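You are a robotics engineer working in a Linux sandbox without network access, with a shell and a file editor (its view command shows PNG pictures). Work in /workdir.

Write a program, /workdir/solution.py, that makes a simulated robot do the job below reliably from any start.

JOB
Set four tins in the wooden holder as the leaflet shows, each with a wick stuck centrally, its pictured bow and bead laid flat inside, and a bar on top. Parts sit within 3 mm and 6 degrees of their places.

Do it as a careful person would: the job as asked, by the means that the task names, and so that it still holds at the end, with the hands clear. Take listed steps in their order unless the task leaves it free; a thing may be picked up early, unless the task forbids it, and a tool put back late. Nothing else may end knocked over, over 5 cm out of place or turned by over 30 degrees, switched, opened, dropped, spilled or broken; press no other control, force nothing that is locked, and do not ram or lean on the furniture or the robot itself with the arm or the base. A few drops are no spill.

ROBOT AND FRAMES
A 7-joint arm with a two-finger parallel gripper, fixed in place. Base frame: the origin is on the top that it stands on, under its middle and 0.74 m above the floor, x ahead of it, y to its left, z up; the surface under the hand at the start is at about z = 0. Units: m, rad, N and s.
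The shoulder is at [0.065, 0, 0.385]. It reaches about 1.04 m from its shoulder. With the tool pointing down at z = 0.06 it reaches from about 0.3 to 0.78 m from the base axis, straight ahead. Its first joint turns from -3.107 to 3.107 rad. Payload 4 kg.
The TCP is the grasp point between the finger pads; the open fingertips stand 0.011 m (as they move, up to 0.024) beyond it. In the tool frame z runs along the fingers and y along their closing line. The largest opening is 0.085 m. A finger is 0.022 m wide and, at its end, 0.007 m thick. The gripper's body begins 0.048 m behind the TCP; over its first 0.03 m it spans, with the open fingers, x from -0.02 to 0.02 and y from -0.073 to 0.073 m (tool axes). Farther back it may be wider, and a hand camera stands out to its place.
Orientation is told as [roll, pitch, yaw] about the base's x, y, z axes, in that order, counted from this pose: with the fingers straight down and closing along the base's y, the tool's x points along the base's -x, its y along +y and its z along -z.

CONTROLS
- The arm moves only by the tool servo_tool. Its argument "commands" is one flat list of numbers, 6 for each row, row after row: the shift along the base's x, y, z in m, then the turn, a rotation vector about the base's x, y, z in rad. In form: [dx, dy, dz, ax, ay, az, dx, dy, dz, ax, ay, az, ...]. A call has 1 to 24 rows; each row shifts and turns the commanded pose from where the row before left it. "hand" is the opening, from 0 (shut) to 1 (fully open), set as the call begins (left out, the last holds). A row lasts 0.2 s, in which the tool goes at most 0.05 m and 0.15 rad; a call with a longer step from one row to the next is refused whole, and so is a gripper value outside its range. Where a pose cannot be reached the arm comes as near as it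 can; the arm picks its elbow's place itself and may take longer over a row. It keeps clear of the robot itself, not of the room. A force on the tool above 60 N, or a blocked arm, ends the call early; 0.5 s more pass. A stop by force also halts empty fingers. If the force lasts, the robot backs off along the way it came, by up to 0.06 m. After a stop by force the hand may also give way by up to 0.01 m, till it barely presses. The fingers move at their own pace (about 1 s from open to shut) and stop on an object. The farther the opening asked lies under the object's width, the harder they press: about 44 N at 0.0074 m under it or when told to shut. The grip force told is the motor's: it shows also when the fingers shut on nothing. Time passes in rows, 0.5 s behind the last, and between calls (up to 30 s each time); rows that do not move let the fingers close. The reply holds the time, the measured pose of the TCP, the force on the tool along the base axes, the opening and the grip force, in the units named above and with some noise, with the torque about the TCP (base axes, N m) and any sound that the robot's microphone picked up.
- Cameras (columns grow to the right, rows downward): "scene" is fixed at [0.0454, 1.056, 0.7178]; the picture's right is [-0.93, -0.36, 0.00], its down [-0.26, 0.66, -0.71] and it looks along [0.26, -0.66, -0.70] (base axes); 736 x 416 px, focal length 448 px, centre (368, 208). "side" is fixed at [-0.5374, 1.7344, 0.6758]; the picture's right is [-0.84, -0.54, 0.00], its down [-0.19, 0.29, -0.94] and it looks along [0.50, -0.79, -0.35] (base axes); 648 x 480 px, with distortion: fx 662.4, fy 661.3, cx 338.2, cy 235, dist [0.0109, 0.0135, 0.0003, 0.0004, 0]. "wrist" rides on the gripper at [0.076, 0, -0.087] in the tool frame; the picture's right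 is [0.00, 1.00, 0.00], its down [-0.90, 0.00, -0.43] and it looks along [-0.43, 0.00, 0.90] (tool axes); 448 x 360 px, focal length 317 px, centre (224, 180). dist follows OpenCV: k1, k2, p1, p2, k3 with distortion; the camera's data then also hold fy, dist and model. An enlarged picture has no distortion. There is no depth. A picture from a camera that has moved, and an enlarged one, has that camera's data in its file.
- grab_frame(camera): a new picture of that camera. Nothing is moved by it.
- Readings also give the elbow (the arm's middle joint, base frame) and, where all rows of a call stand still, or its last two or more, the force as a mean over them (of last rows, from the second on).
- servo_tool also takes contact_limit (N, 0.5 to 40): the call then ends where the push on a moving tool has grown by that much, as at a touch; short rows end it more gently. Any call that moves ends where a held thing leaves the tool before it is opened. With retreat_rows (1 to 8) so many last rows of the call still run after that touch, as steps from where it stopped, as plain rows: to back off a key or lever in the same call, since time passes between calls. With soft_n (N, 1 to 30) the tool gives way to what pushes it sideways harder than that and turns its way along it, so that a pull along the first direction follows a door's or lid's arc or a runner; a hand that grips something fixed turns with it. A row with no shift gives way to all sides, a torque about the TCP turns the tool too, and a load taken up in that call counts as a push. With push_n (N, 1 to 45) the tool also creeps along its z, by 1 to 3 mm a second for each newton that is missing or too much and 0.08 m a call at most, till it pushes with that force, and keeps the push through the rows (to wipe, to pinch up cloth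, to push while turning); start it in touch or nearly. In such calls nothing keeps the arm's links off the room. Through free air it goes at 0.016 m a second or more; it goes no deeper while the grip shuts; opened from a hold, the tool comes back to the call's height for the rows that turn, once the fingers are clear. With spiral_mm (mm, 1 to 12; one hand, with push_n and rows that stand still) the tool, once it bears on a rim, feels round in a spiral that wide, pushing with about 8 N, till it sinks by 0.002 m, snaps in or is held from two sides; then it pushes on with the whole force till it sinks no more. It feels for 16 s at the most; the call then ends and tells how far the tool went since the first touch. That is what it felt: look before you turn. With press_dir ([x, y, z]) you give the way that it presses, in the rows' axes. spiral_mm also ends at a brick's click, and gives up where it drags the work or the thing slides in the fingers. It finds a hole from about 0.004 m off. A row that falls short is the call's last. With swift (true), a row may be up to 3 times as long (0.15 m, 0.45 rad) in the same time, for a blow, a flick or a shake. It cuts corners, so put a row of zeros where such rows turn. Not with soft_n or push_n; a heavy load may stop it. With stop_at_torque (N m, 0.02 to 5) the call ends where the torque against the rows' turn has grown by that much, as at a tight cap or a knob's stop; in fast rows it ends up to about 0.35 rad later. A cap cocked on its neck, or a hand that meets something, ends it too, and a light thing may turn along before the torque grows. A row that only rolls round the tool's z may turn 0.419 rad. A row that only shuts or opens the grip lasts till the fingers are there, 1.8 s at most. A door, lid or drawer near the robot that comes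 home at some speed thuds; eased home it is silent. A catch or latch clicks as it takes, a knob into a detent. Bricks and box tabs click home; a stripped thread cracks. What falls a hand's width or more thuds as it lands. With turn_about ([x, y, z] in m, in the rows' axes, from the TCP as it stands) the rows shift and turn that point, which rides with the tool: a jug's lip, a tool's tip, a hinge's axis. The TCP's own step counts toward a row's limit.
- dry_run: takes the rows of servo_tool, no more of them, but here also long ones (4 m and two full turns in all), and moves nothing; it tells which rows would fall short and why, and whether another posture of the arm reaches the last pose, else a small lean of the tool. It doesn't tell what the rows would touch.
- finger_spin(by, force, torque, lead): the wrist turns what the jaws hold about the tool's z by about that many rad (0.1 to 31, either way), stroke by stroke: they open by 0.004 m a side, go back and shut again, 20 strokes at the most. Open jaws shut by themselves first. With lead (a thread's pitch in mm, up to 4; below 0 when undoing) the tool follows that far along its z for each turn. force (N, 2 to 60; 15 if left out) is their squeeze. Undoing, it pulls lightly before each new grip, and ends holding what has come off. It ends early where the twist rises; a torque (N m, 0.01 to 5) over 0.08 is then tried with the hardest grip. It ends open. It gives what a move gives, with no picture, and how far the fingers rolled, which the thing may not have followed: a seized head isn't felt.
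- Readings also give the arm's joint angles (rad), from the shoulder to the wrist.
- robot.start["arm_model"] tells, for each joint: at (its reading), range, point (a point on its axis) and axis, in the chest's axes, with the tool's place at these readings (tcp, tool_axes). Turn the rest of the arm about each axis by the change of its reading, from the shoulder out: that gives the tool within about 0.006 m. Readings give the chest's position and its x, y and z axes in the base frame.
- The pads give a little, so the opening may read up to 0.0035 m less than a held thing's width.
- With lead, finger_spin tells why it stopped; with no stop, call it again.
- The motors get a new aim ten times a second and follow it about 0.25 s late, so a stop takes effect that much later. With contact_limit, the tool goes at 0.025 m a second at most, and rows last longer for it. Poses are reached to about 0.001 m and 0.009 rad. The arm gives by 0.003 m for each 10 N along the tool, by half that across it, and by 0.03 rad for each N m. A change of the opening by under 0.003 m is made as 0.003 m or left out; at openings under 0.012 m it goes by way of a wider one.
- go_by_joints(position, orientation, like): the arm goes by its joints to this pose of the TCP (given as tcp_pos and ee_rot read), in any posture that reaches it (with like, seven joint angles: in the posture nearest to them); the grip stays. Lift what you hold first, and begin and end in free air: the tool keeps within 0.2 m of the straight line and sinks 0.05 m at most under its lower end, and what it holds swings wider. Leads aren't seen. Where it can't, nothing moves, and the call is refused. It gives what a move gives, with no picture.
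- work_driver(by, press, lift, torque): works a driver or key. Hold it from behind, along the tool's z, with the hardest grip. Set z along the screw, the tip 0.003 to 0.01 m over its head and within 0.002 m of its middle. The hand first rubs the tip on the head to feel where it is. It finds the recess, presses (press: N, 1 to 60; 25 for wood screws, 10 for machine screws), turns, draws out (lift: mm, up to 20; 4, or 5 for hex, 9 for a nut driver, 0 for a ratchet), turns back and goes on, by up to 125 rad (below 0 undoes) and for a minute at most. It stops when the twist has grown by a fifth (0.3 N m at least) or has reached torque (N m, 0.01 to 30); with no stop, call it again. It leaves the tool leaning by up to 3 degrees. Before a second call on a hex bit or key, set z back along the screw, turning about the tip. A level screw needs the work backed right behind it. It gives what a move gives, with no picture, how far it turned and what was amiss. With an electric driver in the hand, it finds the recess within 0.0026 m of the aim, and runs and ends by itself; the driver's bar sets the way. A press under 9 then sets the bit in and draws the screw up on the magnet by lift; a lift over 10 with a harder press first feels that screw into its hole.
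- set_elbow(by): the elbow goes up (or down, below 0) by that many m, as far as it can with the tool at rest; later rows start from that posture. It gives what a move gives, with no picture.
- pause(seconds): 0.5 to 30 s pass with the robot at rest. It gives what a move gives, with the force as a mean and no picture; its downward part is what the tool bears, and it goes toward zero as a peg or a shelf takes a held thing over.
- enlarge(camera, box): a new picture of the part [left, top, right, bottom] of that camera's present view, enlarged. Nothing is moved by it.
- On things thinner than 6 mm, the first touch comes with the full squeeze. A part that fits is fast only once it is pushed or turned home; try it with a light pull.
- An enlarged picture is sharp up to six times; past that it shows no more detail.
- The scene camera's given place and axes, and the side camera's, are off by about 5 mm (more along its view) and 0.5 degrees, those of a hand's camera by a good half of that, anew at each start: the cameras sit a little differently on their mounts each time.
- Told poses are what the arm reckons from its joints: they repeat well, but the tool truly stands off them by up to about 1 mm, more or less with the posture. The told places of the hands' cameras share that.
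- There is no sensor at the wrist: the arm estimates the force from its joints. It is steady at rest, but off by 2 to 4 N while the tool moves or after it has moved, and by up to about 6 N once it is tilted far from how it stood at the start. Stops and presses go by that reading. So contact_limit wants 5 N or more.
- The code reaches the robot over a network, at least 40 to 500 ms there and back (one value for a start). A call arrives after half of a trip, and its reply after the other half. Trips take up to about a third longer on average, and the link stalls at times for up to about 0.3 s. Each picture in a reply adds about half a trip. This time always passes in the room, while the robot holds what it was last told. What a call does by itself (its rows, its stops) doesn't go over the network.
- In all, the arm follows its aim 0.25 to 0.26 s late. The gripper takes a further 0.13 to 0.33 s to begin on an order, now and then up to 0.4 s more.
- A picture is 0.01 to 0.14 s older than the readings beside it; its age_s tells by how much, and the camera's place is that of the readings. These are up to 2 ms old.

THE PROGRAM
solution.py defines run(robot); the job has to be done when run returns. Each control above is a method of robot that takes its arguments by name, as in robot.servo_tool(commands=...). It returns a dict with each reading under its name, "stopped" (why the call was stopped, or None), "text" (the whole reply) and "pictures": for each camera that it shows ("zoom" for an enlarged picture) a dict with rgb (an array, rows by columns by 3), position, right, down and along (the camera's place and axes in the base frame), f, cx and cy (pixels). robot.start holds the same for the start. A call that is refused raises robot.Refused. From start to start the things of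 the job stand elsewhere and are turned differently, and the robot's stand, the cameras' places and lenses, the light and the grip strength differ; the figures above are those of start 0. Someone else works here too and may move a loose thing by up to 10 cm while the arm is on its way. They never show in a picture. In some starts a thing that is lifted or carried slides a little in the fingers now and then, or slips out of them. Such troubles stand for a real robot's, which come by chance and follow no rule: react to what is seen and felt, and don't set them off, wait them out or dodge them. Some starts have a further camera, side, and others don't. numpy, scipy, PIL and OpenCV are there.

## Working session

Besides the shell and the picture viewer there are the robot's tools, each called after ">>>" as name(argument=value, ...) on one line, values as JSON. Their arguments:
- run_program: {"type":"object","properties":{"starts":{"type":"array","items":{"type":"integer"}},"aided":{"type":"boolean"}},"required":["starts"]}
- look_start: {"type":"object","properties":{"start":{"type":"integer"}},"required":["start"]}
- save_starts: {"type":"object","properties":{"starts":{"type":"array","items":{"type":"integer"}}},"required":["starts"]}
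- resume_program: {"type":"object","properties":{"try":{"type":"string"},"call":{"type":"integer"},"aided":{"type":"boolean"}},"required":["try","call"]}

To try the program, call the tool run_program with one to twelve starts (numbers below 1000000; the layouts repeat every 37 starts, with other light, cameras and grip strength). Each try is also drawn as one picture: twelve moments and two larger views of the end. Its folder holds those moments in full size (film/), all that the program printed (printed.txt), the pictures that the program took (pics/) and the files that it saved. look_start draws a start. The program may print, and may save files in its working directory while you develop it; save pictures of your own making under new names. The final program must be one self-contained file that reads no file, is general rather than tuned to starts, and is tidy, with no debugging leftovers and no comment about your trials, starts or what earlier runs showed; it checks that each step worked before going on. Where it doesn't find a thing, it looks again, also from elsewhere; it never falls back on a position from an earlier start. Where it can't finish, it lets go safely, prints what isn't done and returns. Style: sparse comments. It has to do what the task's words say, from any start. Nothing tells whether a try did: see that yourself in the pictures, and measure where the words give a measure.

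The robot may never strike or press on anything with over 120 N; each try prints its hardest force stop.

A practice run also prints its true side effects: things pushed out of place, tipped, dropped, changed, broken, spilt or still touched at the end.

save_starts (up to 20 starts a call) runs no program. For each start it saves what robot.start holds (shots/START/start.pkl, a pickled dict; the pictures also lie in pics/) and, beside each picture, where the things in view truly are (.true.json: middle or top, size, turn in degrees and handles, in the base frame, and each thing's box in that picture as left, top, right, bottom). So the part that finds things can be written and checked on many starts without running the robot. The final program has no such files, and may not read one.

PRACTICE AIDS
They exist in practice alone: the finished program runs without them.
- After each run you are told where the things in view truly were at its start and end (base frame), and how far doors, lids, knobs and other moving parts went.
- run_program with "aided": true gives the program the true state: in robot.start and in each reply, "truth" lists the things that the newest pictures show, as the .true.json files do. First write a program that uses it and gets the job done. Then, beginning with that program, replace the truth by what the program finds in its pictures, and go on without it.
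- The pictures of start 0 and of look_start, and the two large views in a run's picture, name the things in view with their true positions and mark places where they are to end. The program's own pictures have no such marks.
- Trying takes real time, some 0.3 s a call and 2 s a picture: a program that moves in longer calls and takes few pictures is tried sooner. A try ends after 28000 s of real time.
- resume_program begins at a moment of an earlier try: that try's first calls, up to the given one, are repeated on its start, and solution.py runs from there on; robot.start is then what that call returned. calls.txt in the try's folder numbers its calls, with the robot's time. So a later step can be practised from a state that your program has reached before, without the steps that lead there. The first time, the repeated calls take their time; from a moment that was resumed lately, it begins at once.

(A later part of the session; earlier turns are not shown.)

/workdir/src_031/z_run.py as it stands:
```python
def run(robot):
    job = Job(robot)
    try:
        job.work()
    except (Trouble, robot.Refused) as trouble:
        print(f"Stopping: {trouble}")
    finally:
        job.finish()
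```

```bash
cd /workdir; sed -n 1,480p src/g_job.py
```

```text
# ---------------------------------------------------------------- the job

# The places along the holder's x, from the middle of a pocket. A bow lies flat only when it is clear of the
# wick's tab, so the wick and the bow each give way by a part of what is allowed.
PLACE = {"tin": 0.0, "wick": 0.0, "bow": 0.00935, "bead": -0.0126, "bar": 0.0}
WICK_OUT, BOW_DROP, BOW_OUTMOST, BOW_CLEAR, BEAD_CLEAR = -0.002, 0.0104, 0.0117, 0.0132, 0.0117
BAR_SEAT = TIN_H - 0.002
GOOD_FIT = {"tin": 0.55, "wick": 0.45, "bow": 0.55, "bead": 0.55, "bar": 0.4}


class Slid(Trouble):
    """The part is still held, but no longer as it was taken."""


class Gone(Trouble):
    """A part that was put in its place is not to be seen there."""

    def __init__(self, part):
        super().__init__(f"the {part.kind} is not in its place")
        self.part = part


class Job:
    def __init__(self, robot):
        self.robot, self.arm = robot, Arm(robot)
        self.mount = np.zeros(7)
        self.holder = self.world = None
        self.done = {kind: [None] * 4 for kind in ("tin", "wick", "bow", "bead", "bar")}
        self.play = np.zeros((4, 3))  # how far each tin stands off the middle of its pocket
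        self.label_errors = np.zeros((4, 3))  # how far off its place the camera shows each label
        self.held = self.grip = None
        self.ghosts, self.failed_grips, self.surveys = [], [], 0
        self.fetched, self.unchecked, self.setbacks, self.redone = {}, set(), Counter(), Counter()

    # ---- looking

    def picture(self):
        return View(self.robot.grab_frame(camera="wrist")["pictures"]["wrist"], self.arm.gap).mounted(self.mount)

    def enlarged(self, box):
        return self.robot.enlarge(camera="wrist", box=[int(round(x)) for x in box])["pictures"]["zoom"]

    def sharp_picture(self):
        h, w = self.robot.start["pictures"]["wrist"]["rgb"].shape[:2]
        tiles = [[self.enlarged([x, y, x + w / 2, y + h / 2]) for x in (0, w / 2)] for y in (0, h / 2)]
        return View(stitch(tiles), self.arm.gap).mounted(self.mount)

    def close_up(self, point, half):
        lens = self.robot.start["pictures"]["wrist"]
        size = np.array(lens["rgb"].shape[1::-1], float)
        d = CAMERA_AXES @ (self.arm.pose.into(point) - CAMERA_AT) - self.mount[:3]
        reach = size / 2 * np.clip(2 * lens["f"] * half / d[2] / size[1], 1 / 6, 1)
        middle = np.clip([lens["cx"], lens["cy"]] + lens["f"] * d[:2] / d[2], reach, size - reach)
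        return View(self.enlarged([*(middle - reach), *(middle + reach)]), self.arm.gap).mounted(self.mount)

    def refit(self, part, views, **options):
        if part.kind == "wick":
            return fit_wick(views, part, **options)
        if part.kind in ("bow", "bead"):
            return fit_trinket(views, part, self.world.palette, self.world.of("wick"))
        if part.kind == "bar":
            return fit_bar(views, part) if part.flat else self.world.grounded(fit_loose_bar(views, part))
        return fit_tin(views, part)

    def look_at(self, part, **options):
        """The part as the hand's camera shows it from where the hand is."""
        view = self.close_up(part.middle, {"tin": 0.038, "wick": 0.034, "bar": 0.046}.get(part.kind, 0.02))
        if self.held and self.held.kind != part.kind:
            view.hide(hull_points(self.in_hand()))
        if part.kind == "wick":
            options = {"lift": 0.0003, "held": self.held is not None, **options}
        return self.refit(part, [view], **options)

    def go_look(self, point, slants, unlike=()):
        """Takes the camera to the handiest place over a point; gives the level part of its line of sight."""
        clearance, options = self.world.obstacles(), []
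        for (rank, slant), side in itertools.product(enumerate(np.radians(slants)), all_round()):
            pose, way = camera_pose(point, 0.205, side, slant), np.sin(slant) * unit(side)
            if within_reach(pose):
                likeness = sum(3 * ramp(np.linalg.norm(way - other), 0.55, 0.1) for other in unlike)
                options.append((strain(pose) + 0.15 * abs(pose.twist - self.arm.twist) + 0.2 * rank + likeness, pose, way))
        for _, pose, way in sorted(options, key=lambda option: option[0]):
            if clearance(pose, self.arm.gap) > 0.012:
                self.travel(pose)
                return way
        raise Trouble("there is no place to look from")

    def look_round(self, point, half, count=2):
        """Close-ups of a place from several sides."""
        views, ways = [], []
        for _ in range(count):
            ways.append(self.go_look(point, (-25, 25, -15, 15, 0), ways))
            views.append(self.close_up(point, half))
        return views

    def inspect(self, k):
        """Looks straight down at pocket k and measures what is in it against its label."""
        holder, tin, label = self.world.holder, self.done["tin"][k], self.world.holder.out(LABELS[k], HOLDER_TOP)
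        self.arm.open_to(FULL_GAP)
        self.go_look(self.world.pocket(k) - 0.003 * unit(holder.yaw) * bool(self.done["bow"][k]), (0,))
        view = self.close_up(label, 0.036)
        pixel = find_label(view, holder, k)
        if pixel is not None:
            self.label_errors[k] = view.ray_to(pixel, HOLDER_TOP) - label
        off, view = self.label_errors[k], self.close_up(tin.middle, 0.034)
        for kind in ("bar", "tin", "wick", "bow", "bead"):
            part, covered = self.done[kind][k] or self.stray(kind, k), self.done["bar"][k] is not None
            if not part or (covered and kind == "wick"):
                continue
            seen = self.measure(replace(part, foot=part.foot + off), self.close_up(part.middle, 0.05) if kind == "bar" else view, tin)
            if seen.score < GOOD_FIT[kind]:
                if part.placed and not (covered and kind in ("bow", "bead")):
                    raise Gone(part)
                part.flat = False
                continue
            if not part.placed:
                self.world.parts = [p for p in self.world.parts if p.kind != kind or apart(p.foot, seen.foot) > 0.012] + [part]
                part.placed, self.done[kind][k] = True, part
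            shift = at_height(seen.foot - off - part.foot, 0.0)
            for rider in [p for p in self.contents(k) if p.kind != "bar"] if part is tin else [part]:
                rider.foot = rider.foot + shift
            part.yaw, part.score, part.flat = seen.yaw, seen.score, seen.flat
            if kind == "bar":
                view.hide(hull_points(seen))
        self.play[k] = tin.foot - self.world.pocket(k)

    def stray(self, kind, k):
        """A part that was lost sight of on its way to or from pocket k, as it would lie there."""
        part = self.fetched.get((kind, k))
        if not part or part in self.world.parts or kind == "wick" or not self.done["wick"][k]:
            return None
        return replace(part, foot=self.aim(kind, k), yaw=self.world.holder.yaw + np.pi / 2 * (kind == "bar"), placed=False)

    def measure(self, part, view, tin):
        """A part of a pocket, from above; a bow or a bead is searched for all over the tin."""
        if part.kind == "wick":
            return fit_tip(view, part)
        seen = self.refit(part, [view])
        if seen.score < 0.75 and part.kind in ("bow", "bead"):
            seen = max(seen, self.refit(spot_near(view, tin.foot, FLOOR_R, part, self.world.palette), [view]), key=lambda fit: fit.score)
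        return replace(seen, flat=part.kind != "bead" or sees_through(view, seen))

    def overview(self, holder):
        """Pictures of the bench round the holder from well above everything; each call takes others."""
        arm, views = self.arm, []
        arm.open_to(FULL_GAP)
        self.check(arm.shift(max(0.0, 0.31 - arm.pose.p[2]) * UP, 0.04))
        stand = np.vstack([shell(*STAND, 0.02), shell(*POLE, 0.02)])
        frame = Frame(holder.origin, holder.yaw + 0.3 * np.sin(2.0 * self.surveys))
        for row, y in enumerate((-0.32, -0.16, 0.0, 0.16, 0.31)):
            for x in (0.19, 0.0, -0.19)[::1 - 2 * (row % 2)]:
                options = []
                for side, slant in itertools.product(all_round(), np.radians([0, 10, -10, 20, -20, 30, -30])):
                    pose = camera_pose(frame.out([x, y]), 0.41 / np.cos(slant), side, slant)
                    pose = pose.moved(max(0.0, 0.285 - lowest(pose, body_boxes(arm.gap) + finger_boxes(arm.gap))) * UP)
                    over_bench = min(apart(pose.wrist + SHOULDER, p) for p in np.linspace(SHOULDER, holder.origin, 5)) < 0.3
                    if within_reach(pose) and over_bench and apart(pose.p, holder.origin) < 0.42:
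                        habit = 0.15 * abs(pose.twist - 0.8 * np.sin(2.5 * self.surveys)) + 0.1 * abs(pose.twist - arm.twist)
                        options.append((4 * abs(slant) + habit + ramp(arm_slopes(pose)[0], 0.22, 0.08), pose))
                for _, pose in sorted(options, key=lambda option: option[0]):
                    path = sweep(arm.pose, arm.twist, pose)
                    if all(box_gap(p.into(stand), body_boxes(arm.gap)) > 0.03 for p in path[len(path) // 3:]):
                        arm.follow(path)
                        arm.raise_elbow()
                        if arm.wound(0.9):
                            arm.unwind()
                        arm.rest(1)
                        views.append(self.sharp_picture())
                        break
        self.surveys += 1
        return views

    def find_the_holder(self):
        arm, picture = self.arm, self.robot.start["pictures"]["scene"]
        for swing in (0.4, -0.8, 0.0):
            holder, score = find_holder(View(picture), SHOULDER, 0.8, 0.004, np.radians(np.arange(0, 360, 4)))
            if score > 0.72:
                return holder
            self.check(arm.shift(max(0.0, 0.33 - arm.pose.p[2]) * UP, 0.04))
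            aside = carried(arm.pose, Part("", SHOULDER), SHOULDER, swing)
            self.check(arm.follow(line(arm.pose, aside)))
            picture = self.robot.grab_frame(camera="scene")["pictures"]["scene"]
        raise Trouble("the holder was not found")

    def first_look(self):
        """Finds the holder and calibrates the hand's camera on its labels; gives the pictures of the bench."""
        holder = self.find_the_holder()
        for retries in (2, 1, 0):
            views = self.overview(holder)
            matches = [find_holder(view, holder.origin, 0.04, 0.0015, holder.yaw + np.radians(quarter + np.arange(-6, 6.1, 1.5)))
                       for view in showing(views, holder.origin)[:3] for quarter in (0, 90, 180, 270)]
            holder = max([(holder, 0.0)] + matches, key=lambda match: match[1])[0]
            try:
                self.apply(*calibrate(views, holder), views)
                return views
            except Trouble:
                if not retries:
                    raise

    def get_bearings(self):
        """Maps the bench, with the calibration refined from near the holder."""
        views = self.first_look()
        self.world = World(views, self.holder)
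        near, clearance = [], self.world.obstacles()
        for twist, slant, distance, aside in ((0, 0, 0.27, 0), (1.3, -0.35, 0.3, 0.03), (2.4, -0.05, 0.25, 0),
                                              (1.2, 0.1, 0.36, -0.09), (0, -0.45, 0.3, 0), (-1.2, 0.1, 0.33, 0.09),
                                              (-2.4, -0.27, 0.28, 0), (-1.4, 0, 0.24, 0)):
            side = heading(self.holder.origin - SHOULDER) + twist
            pose = camera_pose(Frame(self.holder.origin, side).out([-0.02, aside], HOLDER_TOP), distance, side, slant)
            if within_reach(pose) and clearance(pose, FULL_GAP) > 0.02:
                self.travel(pose)
                near.append(self.picture())
        self.apply(*calibrate(views + near, self.holder), views)
        self.world.map(views)
        self.take_stock(views)
        self.apply(*calibrate(views + near, self.holder, self.feel_level()), views)

    def feel_level(self):
        """The bench's height as the shut fingers feel it on the floors of the empty pockets, or None."""
        arm, rises = self.arm, []
        arm.open_to(0.0)
        for k in range(4):
            pose = self.handiest([pad_on(self.world.pocket(k), tool_axes(side), 0.0) for side in self.holder.yaw + all_round(4)])
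            if self.world.obstacles()(pose.moved(0.012 * UP), 0.0) > 0.002:
                self.travel(pose.moved(0.03 * UP))
                self.approach(pose, -UP, 0.006)
                if self.feel(-0.011 * UP) and abs(arm.pose.p[2] - pose.p[2]) < 0.003:
                    rises.append(arm.pose.p[2] - pose.p[2])
                self.check(arm.shift(0.03 * UP))
        return arm.level + np.median(rises) if rises else None

    def apply(self, mount, holder, views):
        self.mount, self.holder, self.arm.level = mount, holder, mount[6]
        if self.world:
            self.world.holder = holder
        self.arm.note(self.arm.reply)
        for view in views:
            view.mounted(mount)

    def look_again(self):
        """Maps the bench anew. What is not where it was may have fallen there, any side up."""
        world, views = self.world, self.overview(self.holder)
        upright = [part for part in world.parts if part.flat]
        world.map(views)
        self.take_stock(views)
        for part in world.parts:
            if part.kind in ("bow", "bead", "bar") and not part.placed:
                part.flat = part.flat and any(other.kind == part.kind and apart(other.foot, part.foot) < 0.002 for other in upright)

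    def take_stock(self, views):
        """Lists anew all the parts that are not in their places."""
        world = self.world
        world.parts = [part for part in world.parts if part.placed]
        area, palette = world.area, world.palette

        def fitted(spots):
            spots = [replace(p, foot=at_height(p.foot, world.floor(p.foot))) for p in spots if not world.cluttered(p.foot)]
            return [self.refit(p, showing(views, p.foot + 0.01 * UP)[:4]) for p in spots[:150]]

        def keep(found, most=4):
            for part in sorted(found, key=lambda part: -part.score):
                others = world.of(part.kind)
                known, disproved = (sum(apart(part.middle, other.middle) < 0.009 for other in group) for group in (others, self.ghosts))
                if part.score > GOOD_FIT[part.kind] and len(others) < most and not known and disproved < 2:
                    world.parts.append(part)

        keep(fitted(spot_tins(views, area, palette)))
        keep(fitted(spot_bars(views, area, palette, world.holder)))
        if len(world.of("wick")) < 4:
            keep([world.grounded(wick) for wick in fitted(spot_standing_wicks(views, area, palette)) if wick.score > 0.55])
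        if len(world.of("wick")) < 4:
            keep([fit_lying_wick(showing(views, wick.middle)[:4], wick)
                  for wick in spot_lying_wicks(views, area, palette) if not world.cluttered(wick.middle)])
        low = spot_trinkets(views, Grid(*area, 0.0008), 0.009, palette)
        high = spot_trinkets(views, Grid(world.holder, 0.12, 0.0008), HOLDER_TOP + 0.006, palette)
        keep(fitted([p for p in low if world.floor(p.foot) < HOLDER_TOP] + [p for p in high if world.floor(p.foot) > TRAY_FLOOR]), most=12)

    # ---- moving

    def check(self, stopped):
        if stopped:
            raise Trouble(f"the arm was stopped: {stopped}")

    def load(self):
        if self.held is None:
            return []
        local = self.grip.pose.into(np.vstack([body_points(self.held), self.held.foot]))
        return [(local.min(0), local.max(0))]

    def fly(self, goal):
        """Goes to a pose no higher than the things on the way demand."""
        arm, load, clearance = self.arm, self.load(), self.world.obstacles([self.held], berth=0.008)
        for height in np.arange(min(arm.pose.p[2], goal.p[2], 0.33), 0.34, 0.012):
            up, over = arm.pose.above(height), goal.above(height)
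            if all(clearance(pose, arm.gap, load) > 0.007 and lowest(pose, finger_boxes(arm.gap) + load) > 0.012
                   for steps in (1, 3) for pose in sweep(up, arm.twist, over, steps)):
                break
        self.check(arm.follow(line(arm.pose, up) + [up] + sweep(up, arm.twist, over) + [over] + line(over, goal)))
        arm.raise_elbow()

    def travel(self, goal):
        arm, bearing = self.arm, heading(self.world.holder.origin - SHOULDER)
        for _ in range(3):
            if arm.wound():
                self.fly(Pose(at_height(SHOULDER + 0.37 * unit(bearing), 0.2), tool_axes(bearing + np.clip(arm.twist, -2.5, 2.5))))
                self.check(arm.unwind())
            self.fly(goal)
            if arm.at(goal, 0.06, 0.3) and not arm.at(goal, 0.002, 0.015):
                self.check(arm.follow(line(arm.pose, goal)))
            if arm.at(goal, 0.005, 0.05) and not arm.wound():
                break
        if not arm.at(goal, 0.005, 0.05):
            raise Trouble("the arm did not reach its pose")

    def approach(self, goal, way, last=0.008):
        """Goes along `way` to `last` before a pose and lines up with it there."""
        before = goal.moved(-last * way)
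        self.check(self.arm.follow(line(self.arm.pose, before, 0.015)))
        self.check(self.arm.settle(before))

    def close_in(self, goal):
        """Goes down beside a pose and then sideways into it, to be exact along the holder's x."""
        arm, way = self.arm, -unit(self.world.holder.yaw)
        for _ in range(3):
            self.check(arm.shift(at_height(goal.p - 0.0016 * way - arm.pose.p, 0.0)))
            self.approach(goal.moved(-0.0016 * way), -UP, 0.0)
            self.check(arm.glide(goal, way))
            if abs((goal.p - arm.pose.p) @ way) < 0.00035:
                break

    def feel(self, by):
        """Goes on gently; tells whether that ended at a touch. A true touch stops the hand twice, or holds it back."""
        arm, way = self.arm, by / np.linalg.norm(by)
        goal, touch = arm.pose.p + by, None
        while arm.shift(by, 0.003, contact_limit=5):
            if self.held and not self.holding():
                raise Trouble(f"the {self.held.kind} slipped out")
            left = (goal - arm.pose.p) @ way
            if left < 0.0015 or (touch is not None and touch - left < 0.001):
                return True
            by, touch = left * way, left
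        left = (goal - arm.pose.p) @ way
        if left > 0.0016:
            self.check(arm.shift(-left * way))
        return left > 0.0016

    def holding(self):
        return abs(self.arm.gap - self.grip.width) < (0.0012 if self.grip.width < 0.01 else 0.0022)

    # ---- taking

    def aim(self, kind, k):
        """Where a part is to go in pocket k: halfway between what the pocket and what the tin ask for."""
        if kind == "tin":
            return self.world.pocket(k)
        tin = self.done["tin"][k]
        frame, floor = Frame(tin.foot - self.play[k] / 2, self.world.holder.yaw), tin.foot[2] + TIN_FLOOR
        if kind == "wick":
            return frame.out([frame.into(tin.foot)[0] + WICK_OUT, 0], floor)
        x, y = frame.into(self.done["wick"][k].foot)
        if kind == "bar":
            return frame.out([0.8 * x, y], tin.foot[2] + BAR_SEAT)
        if kind == "bead":
            return frame.out([min(x - BEAD_CLEAR, -0.012), frame.into(tin.foot)[1]], floor)
        return frame.out([min(x + BOW_CLEAR, BOW_OUTMOST), y / 2], floor)

    def places(self, part, grip, k):
        """How the part may end in pocket k, as (foot, yaw)."""
        yaws = {"tin": all_round(), "bow": [0.0], "bar": [np.pi / 2, -np.pi / 2],
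                "wick": part.yaw - heading(grip.pose.axes[:, 0]) + np.array([np.pi / 2, -np.pi / 2]),
                "bead": [part.yaw - heading(grip.pose.p - part.foot)]}[part.kind]
        return [(self.aim(part.kind, k), self.world.holder.yaw + yaw) for yaw in yaws]

    def best_pose(self, part, grip, places, skip=()):
        """The easiest of the poses that bring the part to one of the places, with its cost and place."""
        clearance, best = self.world.obstacles([part, *skip]), (np.inf, None, None)
        poses = [(carried(grip.pose, part, *place), place) for place in places]
        for pose, place in sorted(poses, key=lambda option: strain(option[0])):
            if strain(pose) < best[0] and within_reach(pose) and within_reach(pose.moved(0.06 * UP)):
                rises = (0.012, 0.03) if part.kind != "tin" and self.world.on_holder(place[0]) else (0, 0.025)
                cost = strain(pose) + risk(min(clearance(pose.moved(rise * UP), grip.wide) for rise in rises))
                best = min(best, (cost, pose, place), key=lambda option: option[0])
        return best

    def sight(self, k):
        """Looks at the tin of pocket k from where the hand is; what is in the tin goes with it."""
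        tin = self.done["tin"][k]
        before = tin.foot
        self.update(tin, self.look_at(tin))
        for part in self.contents(k)[1:]:
            part.foot = part.foot + tin.foot - before
        return tin

    def contents(self, k):
        return [parts[k] for parts in self.done.values() if parts[k]]

    def plan(self, parts, k):
        """The part and grip that promise the safest way to pocket k; with k None, to anywhere."""
        def misgiving(pose):
            return sum(np.linalg.norm(pose.p - failed.p) < 0.008 and np.linalg.norm(pose.axes - failed.axes) < 0.6
                       for failed in self.failed_grips)

        options = [(grip.cost + strain(grip.pose) + (0 if grip.direct else 2) + misgiving(grip.pose), part, grip)
                   for part in parts for grip in GRIPS[part.kind](part, self.world)
                   if within_reach(grip.pose) and within_reach(grip.hover)]
        clearances, rated = {part: self.world.obstacles([part]) for part in parts}, []
        for cost, part, grip in sorted(options, key=lambda option: option[0]):
            if len(rated) >= 4 and cost > sorted(option[0] for option in rated)[3]:
                break
            lifted = 0.004 * (part.lying and not grip.rights)
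            cost += risk(min(clearances[part](grip.pose.backed(back), grip.wide) for back in (lifted, 0.02, 0.04, 0.065)))
            if grip.direct and k is not None:
                placing = self.best_pose(part, grip, self.places(part, grip, k), self.contents(k))[0]
                grip.direct = placing < 4
                cost += placing if grip.direct else 2
            rated.append((cost, part, grip))
        for cost, part, grip in sorted(rated, key=lambda option: option[0])[:12]:
            if cost < 14 and self.arm.can_follow(sweep(self.arm.pose, self.arm.twist, grip.hover)[::2] + [grip.hover, grip.pose]):
                return part, grip
        raise Trouble(f"there is no way to take a {parts[0].kind}")

    def update(self, part, seen):
        if seen.score < GOOD_FIT[part.kind]:
            self.ghosts.append(replace(part))
            raise Trouble(f"a {part.kind} is not where it was")
        part.foot, part.yaw, part.axis, part.score, part.flat = seen.foot, seen.yaw, seen.axis, seen.score, seen.flat

    def take(self, parts, k):
        arm = self.arm
        part, grip = self.plan(parts, k)
        if part.lying:
            self.update(part, fit_lying_wick(self.look_round(part.middle, 0.06), part))
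            part, grip = self.plan([part], k)
        for _ in range(3):
            arm.open_to(grip.wide)
            self.travel(grip.hover)
            if not part.flat and part.kind != "bead":
                break
            planned = replace(part)
            self.update(part, self.look_at(part))
            grip.pose = carried(grip.pose, planned, at_height(part.foot, planned.foot[2]), part.yaw)
            if apart(part.foot, planned.foot) < 0.003 and abs(wrap(part.yaw - planned.yaw)) < 0.12:
                break
            part, grip = self.plan([part], k)
        else:
            raise Trouble(f"a {part.kind} does not hold still")
        way = grip.pose.axes[:, 2]
        self.failed_grips.append(grip.pose)
        self.approach(grip.pose, way, {"tin": 0.02, "wick": 0.012 if part.lying else 0.026}.get(part.kind, 0.014))
        touched = self.feel(grip.pose.p - arm.pose.p)
        if part.lying and grip.pose.into(part.middle)[2] > 0 and not touched and lowest(grip.pose, finger_boxes(0.0023)) < self.world.floor(part.middle) + 0.001:
            touched = self.feel(-0.002 * UP)
        if touched and arm.pose.p[2] - grip.pose.p[2] > 0.003:
            arm.shift(-0.05 * way)
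            raise Trouble(f"something is in the way of a {part.kind}")
        self.check(arm.shift(0.0005 * UP) if touched else arm.settle(grip.pose))
        arm.open_to(grip.squeeze)
        arm.rest(2)
        self.held, self.grip = part, grip
        if not self.holding():
            self.let_go()
            raise Trouble(f"the grip on a {part.kind} failed")
        grip.pose = arm.pose
        if part.kind == "wick" and not part.lying and part.foot[2] == POCKET_FLOOR:
            # Near the pocket's wall the tab would catch under it.
            inward = min((self.world.pocket(k) - part.foot for k in range(4)), key=np.linalg.norm)
            self.check(arm.shift(normal(inward) * max(0.0, np.linalg.norm(inward) - 0.012), 0.003))
        self.check(arm.shift(0.012 * UP, 0.006))
        self.check(arm.shift(-0.03 * way, 0.015))
        if not self.holding():
            raise Trouble(f"the {part.kind} slipped out")
        self.failed_grips.pop()

    def in_hand(self):
        """Where the held part would be if it had stayed as it was taken."""
        part, spin = self.held, self.arm.pose.axes @ self.grip.pose.axes.T
        return replace(part, foot=self.arm.pose.out(self.grip.pose.into(part.foot)), axis=spin @ part.axis,
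                       yaw=heading(spin @ unit(part.yaw)))

    def line_up(self, foot, yaw=None):
```

```bash
cd /workdir; sed -n 480,942p src/g_job.py; cat src/z_run.py
```

```text
    def line_up(self, foot, yaw=None):
        """Looks at the held part; gives the pose that brings it to its place."""
        expected = self.in_hand()
        seen = self.look_at(expected)
        if not self.holding():
            raise Trouble(f"the {seen.kind} slipped out")
        slack = 0.002 if seen.kind in ("bow", "bead") else 0.004
        if seen.score < 0.8 * GOOD_FIT[seen.kind] or apart(seen.foot, expected.foot) > slack:
            raise Slid(f"the {seen.kind} has slid in the fingers")
        return carried(self.arm.pose, replace(seen, foot=at_height(seen.foot, expected.foot[2])), foot,
                       seen.yaw if yaw is None else yaw)

    def release(self, by):
        """Opens the fingers by so much, and by more if they stay on the part."""
        arm, before = self.arm, self.arm.gap
        self.held = None
        for extra in (0.0, 0.0015, 0.003):
            arm.open_to(before + by + extra)
            arm.rest(1)
            if arm.gap > min(before + 0.002, FULL_GAP - 0.001):
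                break

    def let_go(self, by=None):
        """Opens the fingers, unless they are empty, and draws them back."""
        if self.arm.gap > self.grip.squeeze + 0.0004:
            self.release(by or max(self.grip.wide - self.grip.width, 0.004))
        self.held = None
        self.check(self.arm.shift(-0.065 * self.arm.pose.axes[:, 2], 0.012))

    # ---- putting down

    def free_spots(self, part):
        """Bare places on the bench with room all round, the handiest first."""
        world = self.world
        spots = world.holder.out(lattice((-0.3, -0.3), (0.3, 0.3), 0.02))
        taken = np.vstack([world.fixtures, world.furniture] + [body_points(p) for p in world.parts if p is not part])
        room = cKDTree(taken[:, :2]).query(spots[:, :2])[0] - (0.01 if part.kind == "bead" else 0.03)
        out = np.linalg.norm((spots - SHOULDER)[:, :2], axis=1)
        costs = (4 * ramp(room, 0.07 if part.lying else 0.045, 0.01) + 10 * np.maximum(abs(out - 0.47) - 0.1, 0)
                 + 2 * np.linalg.norm(spots - part.foot, axis=1) + np.linalg.norm(spots - world.holder.origin, axis=1))
        return [spots[k] for k in np.argsort(costs) if room[k] > 0.012 and not world.cluttered(spots[k])
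                and world.floor(spots[k]) == 0]

    def park(self):
        """Sets the held part down on the bench, where it can be taken in a better grip."""
        arm, part, grip = self.arm, self.held, self.grip
        goal, height = part, 0.0
        if grip.rights:
            spin, pivot = righting(part), part.foot if part.lying else part.middle
            grip = replace(grip, pose=Pose(pivot + spin @ (grip.pose.p - pivot), spin @ grip.pose.axes))
            goal = replace(part, axis=UP.copy())
            if not part.lying:
                under = min(lowest(grip.pose, finger_boxes(grip.width)), lowest(grip.pose, body_boxes(grip.wide)) - 0.004)
                height = max(0.001, part.foot[2] - under)
        elif part.lying:
            height = max(TAB_R, part.foot[2] - lowest(grip.pose, finger_boxes(grip.width)))
        best = (np.inf, None, None)
        for rank, spot in enumerate(self.free_spots(part)[:40:3]):
            places = [(at_height(spot - goal.lying * WICK_H / 2 * unit(a), height + 0.0007), a) for a in all_round(12)]
            if goal.lying or (part.kind in ("bow", "bar") and not grip.rights):
                places = [place for place in places if self.handy(replace(goal, foot=place[0], yaw=place[1]))]
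            cost, pose, place = self.best_pose(goal, grip, places, [part])
            best = min(best, (cost + 0.05 * rank, pose, place), key=lambda option: option[0])
            if best[0] < 0.3 + 0.05 * rank:
                break
        if best[0] > 4:
            raise Trouble(f"there is no room to set a {part.kind} down")
        _, pose, (foot, yaw) = best
        self.travel(pose.moved(0.025 * UP))
        self.approach(pose, -UP, 0.01)
        self.feel(pose.p - (0.003 if part.kind == "bead" else 0) * UP - arm.pose.p)
        part.flat = part.flat and part.kind != "bead"
        if goal.lying:
            part.foot, part.yaw, part.axis = at_height(foot, TAB_R), yaw, np.cos(0.12) * unit(yaw) - np.sin(0.12) * UP
        else:
            tumble = 0.022 * (part.kind == "bow" and grip.rights)
            part.foot, part.yaw, part.axis = at_height(foot + tumble * unit(yaw), 0.0), yaw, UP.copy()
        self.let_go()

    def handy(self, part):
        """Whether a part that lay so could be taken in the grip that it needs next."""
        if part.lying:
            part = replace(part, foot=at_height(part.foot, TAB_R), axis=np.cos(0.12) * unit(part.yaw) - np.sin(0.12) * UP)
        clearance = self.world.obstacles([self.held])
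        return any((grip.direct or grip.rights) and within_reach(grip.pose) and within_reach(grip.hover)
                   and strain(grip.pose) < (0.3 if part.flat else 0.9)
                   and min(clearance(p, grip.wide) for p in (grip.pose, grip.hover)) > 0.004
                   for grip in GRIPS[part.kind](part, self.world))

    def carry_over(self, k, rise):
        """Brings the held part above its place in pocket k; gives that place."""
        _, pose, place = self.best_pose(self.held, self.grip, self.places(self.held, self.grip, k), self.contents(k))
        if pose is None:
            raise Slid(f"the {self.held.kind} cannot reach its place in this grip")
        self.travel(pose.moved(rise * UP))
        return place

    def touch_down(self, k):
        """Sets the held wick on the tin's floor until it is seen to stand in its place there."""
        arm = self.arm
        self.sight(k)
        goal = self.line_up(self.aim("wick", k))
        for attempt in range(5):
            self.close_in(goal.moved(0.003 * UP))
            if not self.feel(-0.009 * UP) or abs(arm.pose.p[2] - goal.p[2]) > 0.005:
                raise Slid("the wick does not meet the tin's floor where it should")
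            self.sight(k)
            aim = self.aim("wick", k)
            seen = self.look_at(replace(self.in_hand(), foot=at_height(self.in_hand().foot, aim[2])))
            if seen.score < 0.36:
                raise Slid("the wick has slid in the fingers")
            if inside(Frame(aim, self.world.holder.yaw).into(seen.foot), np.array([0.0003, 0.0006]) * (1 + attempt / 4)):
                break
            goal = arm.pose.moved(at_height(aim - seen.foot, 0.0))
            if attempt < 4:
                self.check(arm.shift(0.002 * UP))
        return at_height(seen.foot, aim[2])

    def put_tin(self, k):
        arm = self.arm
        foot, _ = self.carry_over(k, 0.02)
        goal = self.line_up(foot)
        self.approach(goal, -UP, 0.011)
        self.feel(goal.p - 0.002 * UP - arm.pose.p)
        if arm.pose.p[2] > goal.p[2] + 0.003:
            raise Slid("the tin does not go into its pocket")
        self.let_go(0.01)
        return foot, 0.0

    def put_wick(self, k):
        self.carry_over(k, 0.035)
        for attempt in range(4):
            try:
                foot = self.touch_down(k)
            except Trouble:
                foot = at_height(self.in_hand().foot, self.aim("wick", k)[2])
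                if not self.holding() or not self.lifts_tin(k):
                    raise
                break
            self.check(self.arm.shift(-(0.0015 + 0.0004 * attempt) * UP, 0.001))
            self.arm.rest(12)
            if self.lifts_tin(k):
                break
        else:
            raise Slid("the wick does not stick")
        self.let_go(0.012)
        return foot, 0.0

    def lifts_tin(self, k):
        """Lifts the held wick a little; if the tin comes up with it, sets that down again."""
        arm, tin, low = self.arm, self.done["tin"][k], self.arm.pose
        self.check(arm.shift(0.011 * UP, 0.002))
        view, merits = [self.close_up(tin.middle, 0.042)], []
        for by in (arm.pose.p - low.p, 0.0):
            seen = fit_rim(view, replace(tin, foot=tin.foot + by), (0.002, 0.001))
            merits.append(seen.score - apart(seen.foot, tin.foot + by) / 0.005)
        if merits[0] > merits[1]:
            self.check(arm.shift(low.p + 0.0012 * UP - arm.pose.p, 0.002))
        return merits[0] > merits[1]

    def put_bow(self, k):
        """The fingers straddle the wick and drop the bow from as low as they fit into the tin."""
        arm = self.arm
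        _, yaw = self.carry_over(k, 0.064)
        tin = self.sight(k)
        foot = Frame(tin.foot, yaw).out([BOW_DROP, 0], tin.foot[2] + TIN_FLOOR)
        goal = self.line_up(foot + 0.0095 * UP, yaw)
        self.approach(goal, -UP, 0.056)
        self.approach(goal, -UP, 0.018)
        if self.feel(goal.p - arm.pose.p) and arm.pose.p[2] > goal.p[2] + 0.004:
            raise Slid("the bow does not go into the tin")
        bow = self.held
        self.release(0.003)
        arm.open_to(0.016)
        self.check(arm.shift(0.065 * UP, 0.012))
        if arm.gap > 0.02:
            self.held = bow
            raise Slid("the bow has stayed in the fingers")
        return foot, yaw

    def put_bead(self, k):
        """The fingers stay just above the bow. With the tin's wall close behind them, they open by the least they can."""
        arm = self.arm
        self.carry_over(k, 0.064)
        self.sight(k)
        foot = self.aim("bead", k)
        goal = self.line_up(foot + 0.001 * UP)
        self.close_in(goal.above(foot[2] + BOW_H + 0.0012 + tip_reach(arm.gap)))
        if not self.holding():
            raise Trouble("the bead slipped out")
        self.release(0.004)
        self.check(arm.shift(0.0055 * UP + 0.0005 * unit(self.world.holder.yaw), 0.002))
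        arm.open_to(arm.gap - 0.0036)  # lest they wedge in the tin and lift it
        self.check(arm.shift(0.065 * UP, 0.008))
        return foot, 0.0

    def put_bar(self, k):
        """The least push on the tin would set its bead rolling, so the bar is let go just above the rim."""
        arm, wick = self.arm, self.done["wick"][k]
        _, yaw = self.carry_over(k, 0.042)
        self.sight(k)
        foot = self.aim("bar", k)
        goal = self.line_up(foot + 0.0022 * UP, yaw)
        self.close_in(goal.moved((wick.foot[2] + WICK_H + 0.001 - foot[2]) * UP))
        if self.feel((goal.p[2] - arm.pose.p[2]) * UP) and arm.pose.p[2] > goal.p[2] + 0.003:
            self.check(arm.shift(0.035 * UP))
            raise Slid("the bar does not go over the wick")
        self.let_go(0.004)
        return foot, yaw

    # ---- checking and correcting

    def twist_off(self, part):
        """How far a part is turned from its place."""
        yaw = part.yaw - self.world.holder.yaw
        return {"bow": wrap(yaw), "bar": wrap(2 * yaw - np.pi) / 2}.get(part.kind, 0.0)

    def misfit(self, part, k):
        """The share of what is allowed that a part is off its place, by the pocket or by the tin."""
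        if not part.flat:
            return np.inf
        place = self.done["tin"][k].foot + PLACE[part.kind] * unit(self.world.holder.yaw)
        off = max(apart(part.foot, place), apart(part.foot, place - self.play[k]))
        return max(np.hypot(off, 0.0013 * (part.kind == "bow")) / 0.003, abs(self.twist_off(part)) / np.radians(6))

    def bow_lies_well(self, k, strict):
        bow, wick = self.done["bow"][k], self.done["wick"][k]
        clear = apart(bow.foot, wick.foot) > min(BOW_CLEAR, apart(self.aim("bow", k), wick.foot)) - 0.00025
        return clear and self.misfit(bow, k) < (0.9 if strict else 0.97) and abs(self.twist_off(bow)) < np.radians(3.5 if strict else 4.5)

    def handiest(self, poses):
        return min(poses, key=lambda pose: strain(pose) + 0.05 * abs(pose.twist - self.arm.twist) + 9 * (not within_reach(pose)))

    def drag(self, k):
        """Presses the fingertips on the bow, astride the wick, and draws it toward its place."""
        arm, bow, wick = self.arm, self.done["bow"][k], self.done["wick"][k]
        shift = at_height(self.aim("bow", k) - bow.foot, 0.0)
        way = shift / np.linalg.norm(shift)
        slips_off_tab = 0.0005 * (apart(bow.foot, wick.foot) < 0.0122 and shift @ way > 0.0012)
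        shift, spin = way * min(0.004, shift @ way - slips_off_tab), np.clip(-self.twist_off(bow), -0.25, 0.25)
        along = heading(bow.foot + shift / 2 - wick.foot) - spin / 2
        spot = bow.foot + 0.0055 * unit(along) + (BOW_H - 0.0002) * UP
        start = self.handiest([pad_on(spot, tool_axes(along + flip), 0.0105, edge) for flip, edge in ((0, PAD_HALF), (np.pi, -PAD_HALF))])
        arm.open_to(0.0105)
        self.travel(start.moved(0.056 * UP))
        self.approach(start.moved(-0.001 * way), -UP, 0.004)
        self.check(arm.shift(0.0007 * way))
        if self.feel(-0.008 * UP):
            goal = carried(arm.pose, bow, bow.foot + shift, bow.yaw + spin)
            self.check(arm.shift(-0.0009 * UP))
            halfway = Pose(at_height(goal.p - 0.5 * shift, arm.pose.p[2]), goal.axes)
            if abs(spin) > 0.02 or shift @ way > 0.002:
                self.check(arm.follow(line(arm.pose, halfway, 0.001)))
            self.check(arm.glide(goal, way))
            bow.foot, bow.yaw = bow.foot + shift, bow.yaw + spin
        self.check(arm.shift(0.06 * UP, 0.016))

    def off_centre(self, k):
        """How far a tin stands along the holder's x from where it leaves its wick and its bow the most to spare."""
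        way, wick, tin = unit(self.holder.yaw), self.done["wick"][k], self.done["tin"][k]
        return self.play[k] @ way - np.clip(WICK_OUT - (wick.foot - tin.foot) @ way, -0.0003, 0.0003)

    def centre(self, k):
        """Shuts the fingers on a tin's rim, which pushes it back to the middle of its pocket."""
        arm, tin, way = self.arm, self.done["tin"][k], unit(self.holder.yaw)
        spot = at_height(self.world.pocket(k), tin.foot[2] + TIN_H - 0.0005)
        start = self.handiest([pad_on(spot, tool_axes(self.holder.yaw + side), 0.057, back=0.009) for side in (np.pi / 2, -np.pi / 2)])
        arm.open_to(0.066)
        self.travel(start.moved(0.045 * UP))
        self.approach(start, -UP, 0.0)
        goal = self.look_at(tin).foot - self.off_centre(k) * way
        for retries in (2, 1, 0):
            arm.open_to(0.055)
            arm.rest(2)
            miss = np.clip((goal - self.look_at(tin).foot) @ way, -0.0015, 0.0015)
            self.release(0.008)
            if abs(miss) < 0.0003 or not retries:
                break
            self.close_in(arm.pose.moved(miss * way))
        self.check(arm.shift(0.05 * UP, 0.016))

    def roll(self, bead, by):
        """Rolls a bead along under the shut fingertips; tells whether there was room for that."""
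        arm, top, clearance = self.arm, bead.foot + BEAD_H * UP, self.world.obstacles([bead])
        starts = [pad_on(top - by / 2, tool_axes(heading(by) + flip), 0.0) for flip in (0, np.pi)]
        starts = [pose for pose in starts if all(within_reach(p) and clearance(p, 0.0) > 0.003 for p in (pose, pose.moved(2 * by)))]
        if not starts or self.world.floor(bead.foot + by + 0.008 * normal(by)) != bead.foot[2]:
            return False
        start = self.handiest(starts)
        arm.open_to(0.0)
        self.travel(start.moved(0.02 * UP))
        self.approach(start, -UP, 0.004)
        self.feel(-0.008 * UP)
        self.check(arm.shift(-0.0006 * UP))
        self.check(arm.shift(2 * by, 0.002))
        self.check(arm.shift(0.003 * UP, 0.001))
        self.check(arm.shift(0.03 * UP))
        bead.foot = bead.foot + by
        return True

    def examine(self, part):
        """Measures a fallen bow, bead or bar from three sides, and sees which way up it lies; gives the pictures."""
        world = self.world
        self.arm.open_to(FULL_GAP)
        for _ in range(2):
            expected = part.foot
            views = self.look_round(part.middle, {"bow": 0.03, "bead": 0.02, "bar": 0.05}[part.kind], 3)
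            seen = self.refit(part, views)
            if seen.score < 0.75 and part.kind != "bar":
                seen = max(seen, self.refit(spot_near(views[0], expected, 0.035, part, world.palette), views), key=lambda fit: fit.score)
            self.update(part, seen)
            if apart(part.foot, expected) < (0.012 if part.kind == "bow" else 0.007):
                break
        if part.kind == "bow":
            part.flat = lies_face_up(views, part, world.palette, world.of("wick"))
        return views

    def stand_up(self, bead):
        """Rolls a bead until its hole is upright, as far as there is room for that."""
        top, was, heads, radius = UP, bead.foot, 0, BEAD_R - 0.0002
        for _ in range(12):
            views = self.examine(bead)
            bore = fit_bore([(view, self.refit(bead, [view]).middle) for view in views])
            heads += bore[2] < 0
            bead.flat = bore[2] > 0.98 or heads > 2  # its two mouths may look alike
            if bead.flat:
                return
            top = turn(np.cross(UP, bead.foot - was) / radius) @ top
            top, was = -bore if bore[2] >= 0 and bore @ top < 0 else bore, bead.foot
            ways = all_round(8) if top[2] < -0.98 else [heading(top) + np.pi]
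            if not any(self.roll(bead, 0.9 * radius * min(np.arccos(top[2]), 2.4) * unit(way)) for way in ways):
                return
        raise Trouble("a bead does not come upright")

    def withdraw(self, k, *kinds):
        """Counts these parts of pocket k as loose again."""
        for kind in kinds:
            if self.done[kind][k]:
                self.done[kind][k].placed, self.done[kind][k] = False, None

    def confirm(self, k):
        """Measures what is in pocket k. A tin or a bow is drawn into its place; a bead or a bar that is amiss is done anew."""
        self.inspect(k)
        wick, bow, bead, bar = (self.done[kind][k] for kind in ("wick", "bow", "bead", "bar"))
        limits = ((wick, 1.0), (bow, 1.0), (bead, 0.97), (bar, 0.95))
        if (bead or bar) and any(part and self.misfit(part, k) > most + 0.03 * self.redone[k] for part, most in limits):
            self.redone[k] += 1
            self.withdraw(k, "bar" if bar else "bead")
        for attempt in range(9 if wick and not bead and not bar else 0):
            if abs(self.off_centre(k)) > 0.0006 + 0.00005 * attempt:
                self.centre(k)
            elif bow and not self.bow_lies_well(k, attempt < 4):
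                self.drag(k)
            else:
                break
            self.inspect(k)

    # ---- the steps

    def loose(self, kind, k):
        parts = self.world.of(kind, placed=False)
        if kind in ("bow", "bead"):
            inks = self.world.palette.inks[kind]

            def unlike(part, ink):
                return np.linalg.norm((part.tone - ink)[1:])

            parts = [part for part in parts if unlike(part, inks[k]) < min(0.45, 0.1 + min(unlike(part, ink) for ink in inks))]
        return parts

    def in_the_way(self, k):
        """The uppermost loose part in pocket k, or in or on its tin."""
        margin = -0.004 if self.done["tin"][k] else 0.005
        parts = [part for part in self.world.parts if not part.placed and part.kind != "tin"
                 and np.linalg.norm((body_points(part) - self.world.pocket(k))[:, :2], axis=1).min() < TIN_R + margin]
        return sorted(parts, key=lambda part: -part.foot[2])[:1]

    def unload(self):
        """Puts down what is still held and gets the hand clear; tells whether a part was set down in good order."""
        arm = self.arm
        if self.held and self.holding():
            try:
                part = self.held
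                self.check(arm.shift(0.02 * UP))
                self.park()
                part.flat = part.kind in ("tin", "wick")
                return True
            except Trouble:
                arm.shift(-max(0.0, lowest(arm.pose, finger_boxes(arm.gap) + self.load())) * UP, 0.004, contact_limit=5)
                arm.open_to(arm.gap + 0.004)
        if self.held:
            self.held.flat, self.held = False, None
        arm.shift(0.04 * UP)
        return False

    def put(self, kind, k):
        """Fetches a part for pocket k; tells whether it went there, or only to where it is handier."""
        blocking = self.in_the_way(k)
        parts = blocking or self.loose(kind, k)
        if not parts:
            raise Trouble(f"no {kind} was found")
        parts = [part for part in parts if part.flat] or parts[:1]
        if not parts[0].flat and parts[0].kind != "bead":
            self.examine(parts[0])
        elif not parts[0].flat and not blocking:
            self.stand_up(parts[0])
        ready = parts[0].flat and not blocking
        self.take(parts[:1] if kind == "bead" else parts, k if ready else None)
        part = self.held
        if part.kind == kind:
            self.fetched[kind, k] = part
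        if not ready or not self.grip.direct:
            self.park()
            if blocking and self.done["tin"][k]:
                self.unchecked.add(k)
            return False
        part.foot, part.yaw = getattr(self, "put_" + kind)(k)
        part.axis, part.placed, self.done[kind][k] = UP.copy(), True, part
        return True

    def step(self, kind, k):
        """Puts a part in its place, unless it is there, and checks its pocket."""
        try:
            if self.done[kind][k] or self.put(kind, k):
                self.unchecked.add(k)
                self.confirm(k)
                self.unchecked.discard(k)
        except Trouble as trouble:
            print(f"{kind} {k + 1}: {trouble}")
            self.setbacks[kind, k] += 1
            if self.setbacks[kind, k] >= 9:
                raise Trouble(f"{kind} {k + 1} could not be put in") from trouble
            if isinstance(trouble, Gone):
                self.withdraw(k, *list(self.done)[list(self.done).index(trouble.part.kind):])
            if self.done["tin"][k]:
                self.unchecked.add(k)
            if not self.unload():
                self.look_again()

    def work(self):
        """Goes by the leaflet's order, and looks into each tin once more at the end."""
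        tries, reviewed = Counter(), False
        while True:
            tasks = [(kind, k) for k in sorted(self.unchecked) for kind in list(self.done)[::-1] if self.done[kind][k]]
            tasks += [(kind, k) for kind, k in itertools.product(self.done, range(4)) if not self.done[kind][k]]
            if not tasks and reviewed:
                return
            if not tasks:
                self.unchecked, reviewed = set(range(4)), True
                continue
            tries[tasks[0]] += 1
            if tries[tasks[0]] > 30:
                raise Trouble(f"{tasks[0][0]} {tasks[0][1] + 1} does not come right")
            self.step(*tasks[0])

    def finish(self):
        self.unload()
        self.arm.shift(max(0.0, 0.2 - self.arm.pose.p[2]) * UP, 0.03)
        undone = [f"{kind} {k + 1}" for kind, parts in self.done.items() for k, part in enumerate(parts)
                  if not part or self.misfit(part, k) > 1]
        print("Not done: " + ", ".join(undone) if undone else "All four tins are ready.")


def run(robot):
    job = Job(robot)
    try:
        job.get_bearings()
        job.work()
    except (Trouble, robot.Refused) as trouble:
        print(f"Stopping: {trouble}")
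    finally:
        job.finish()
```

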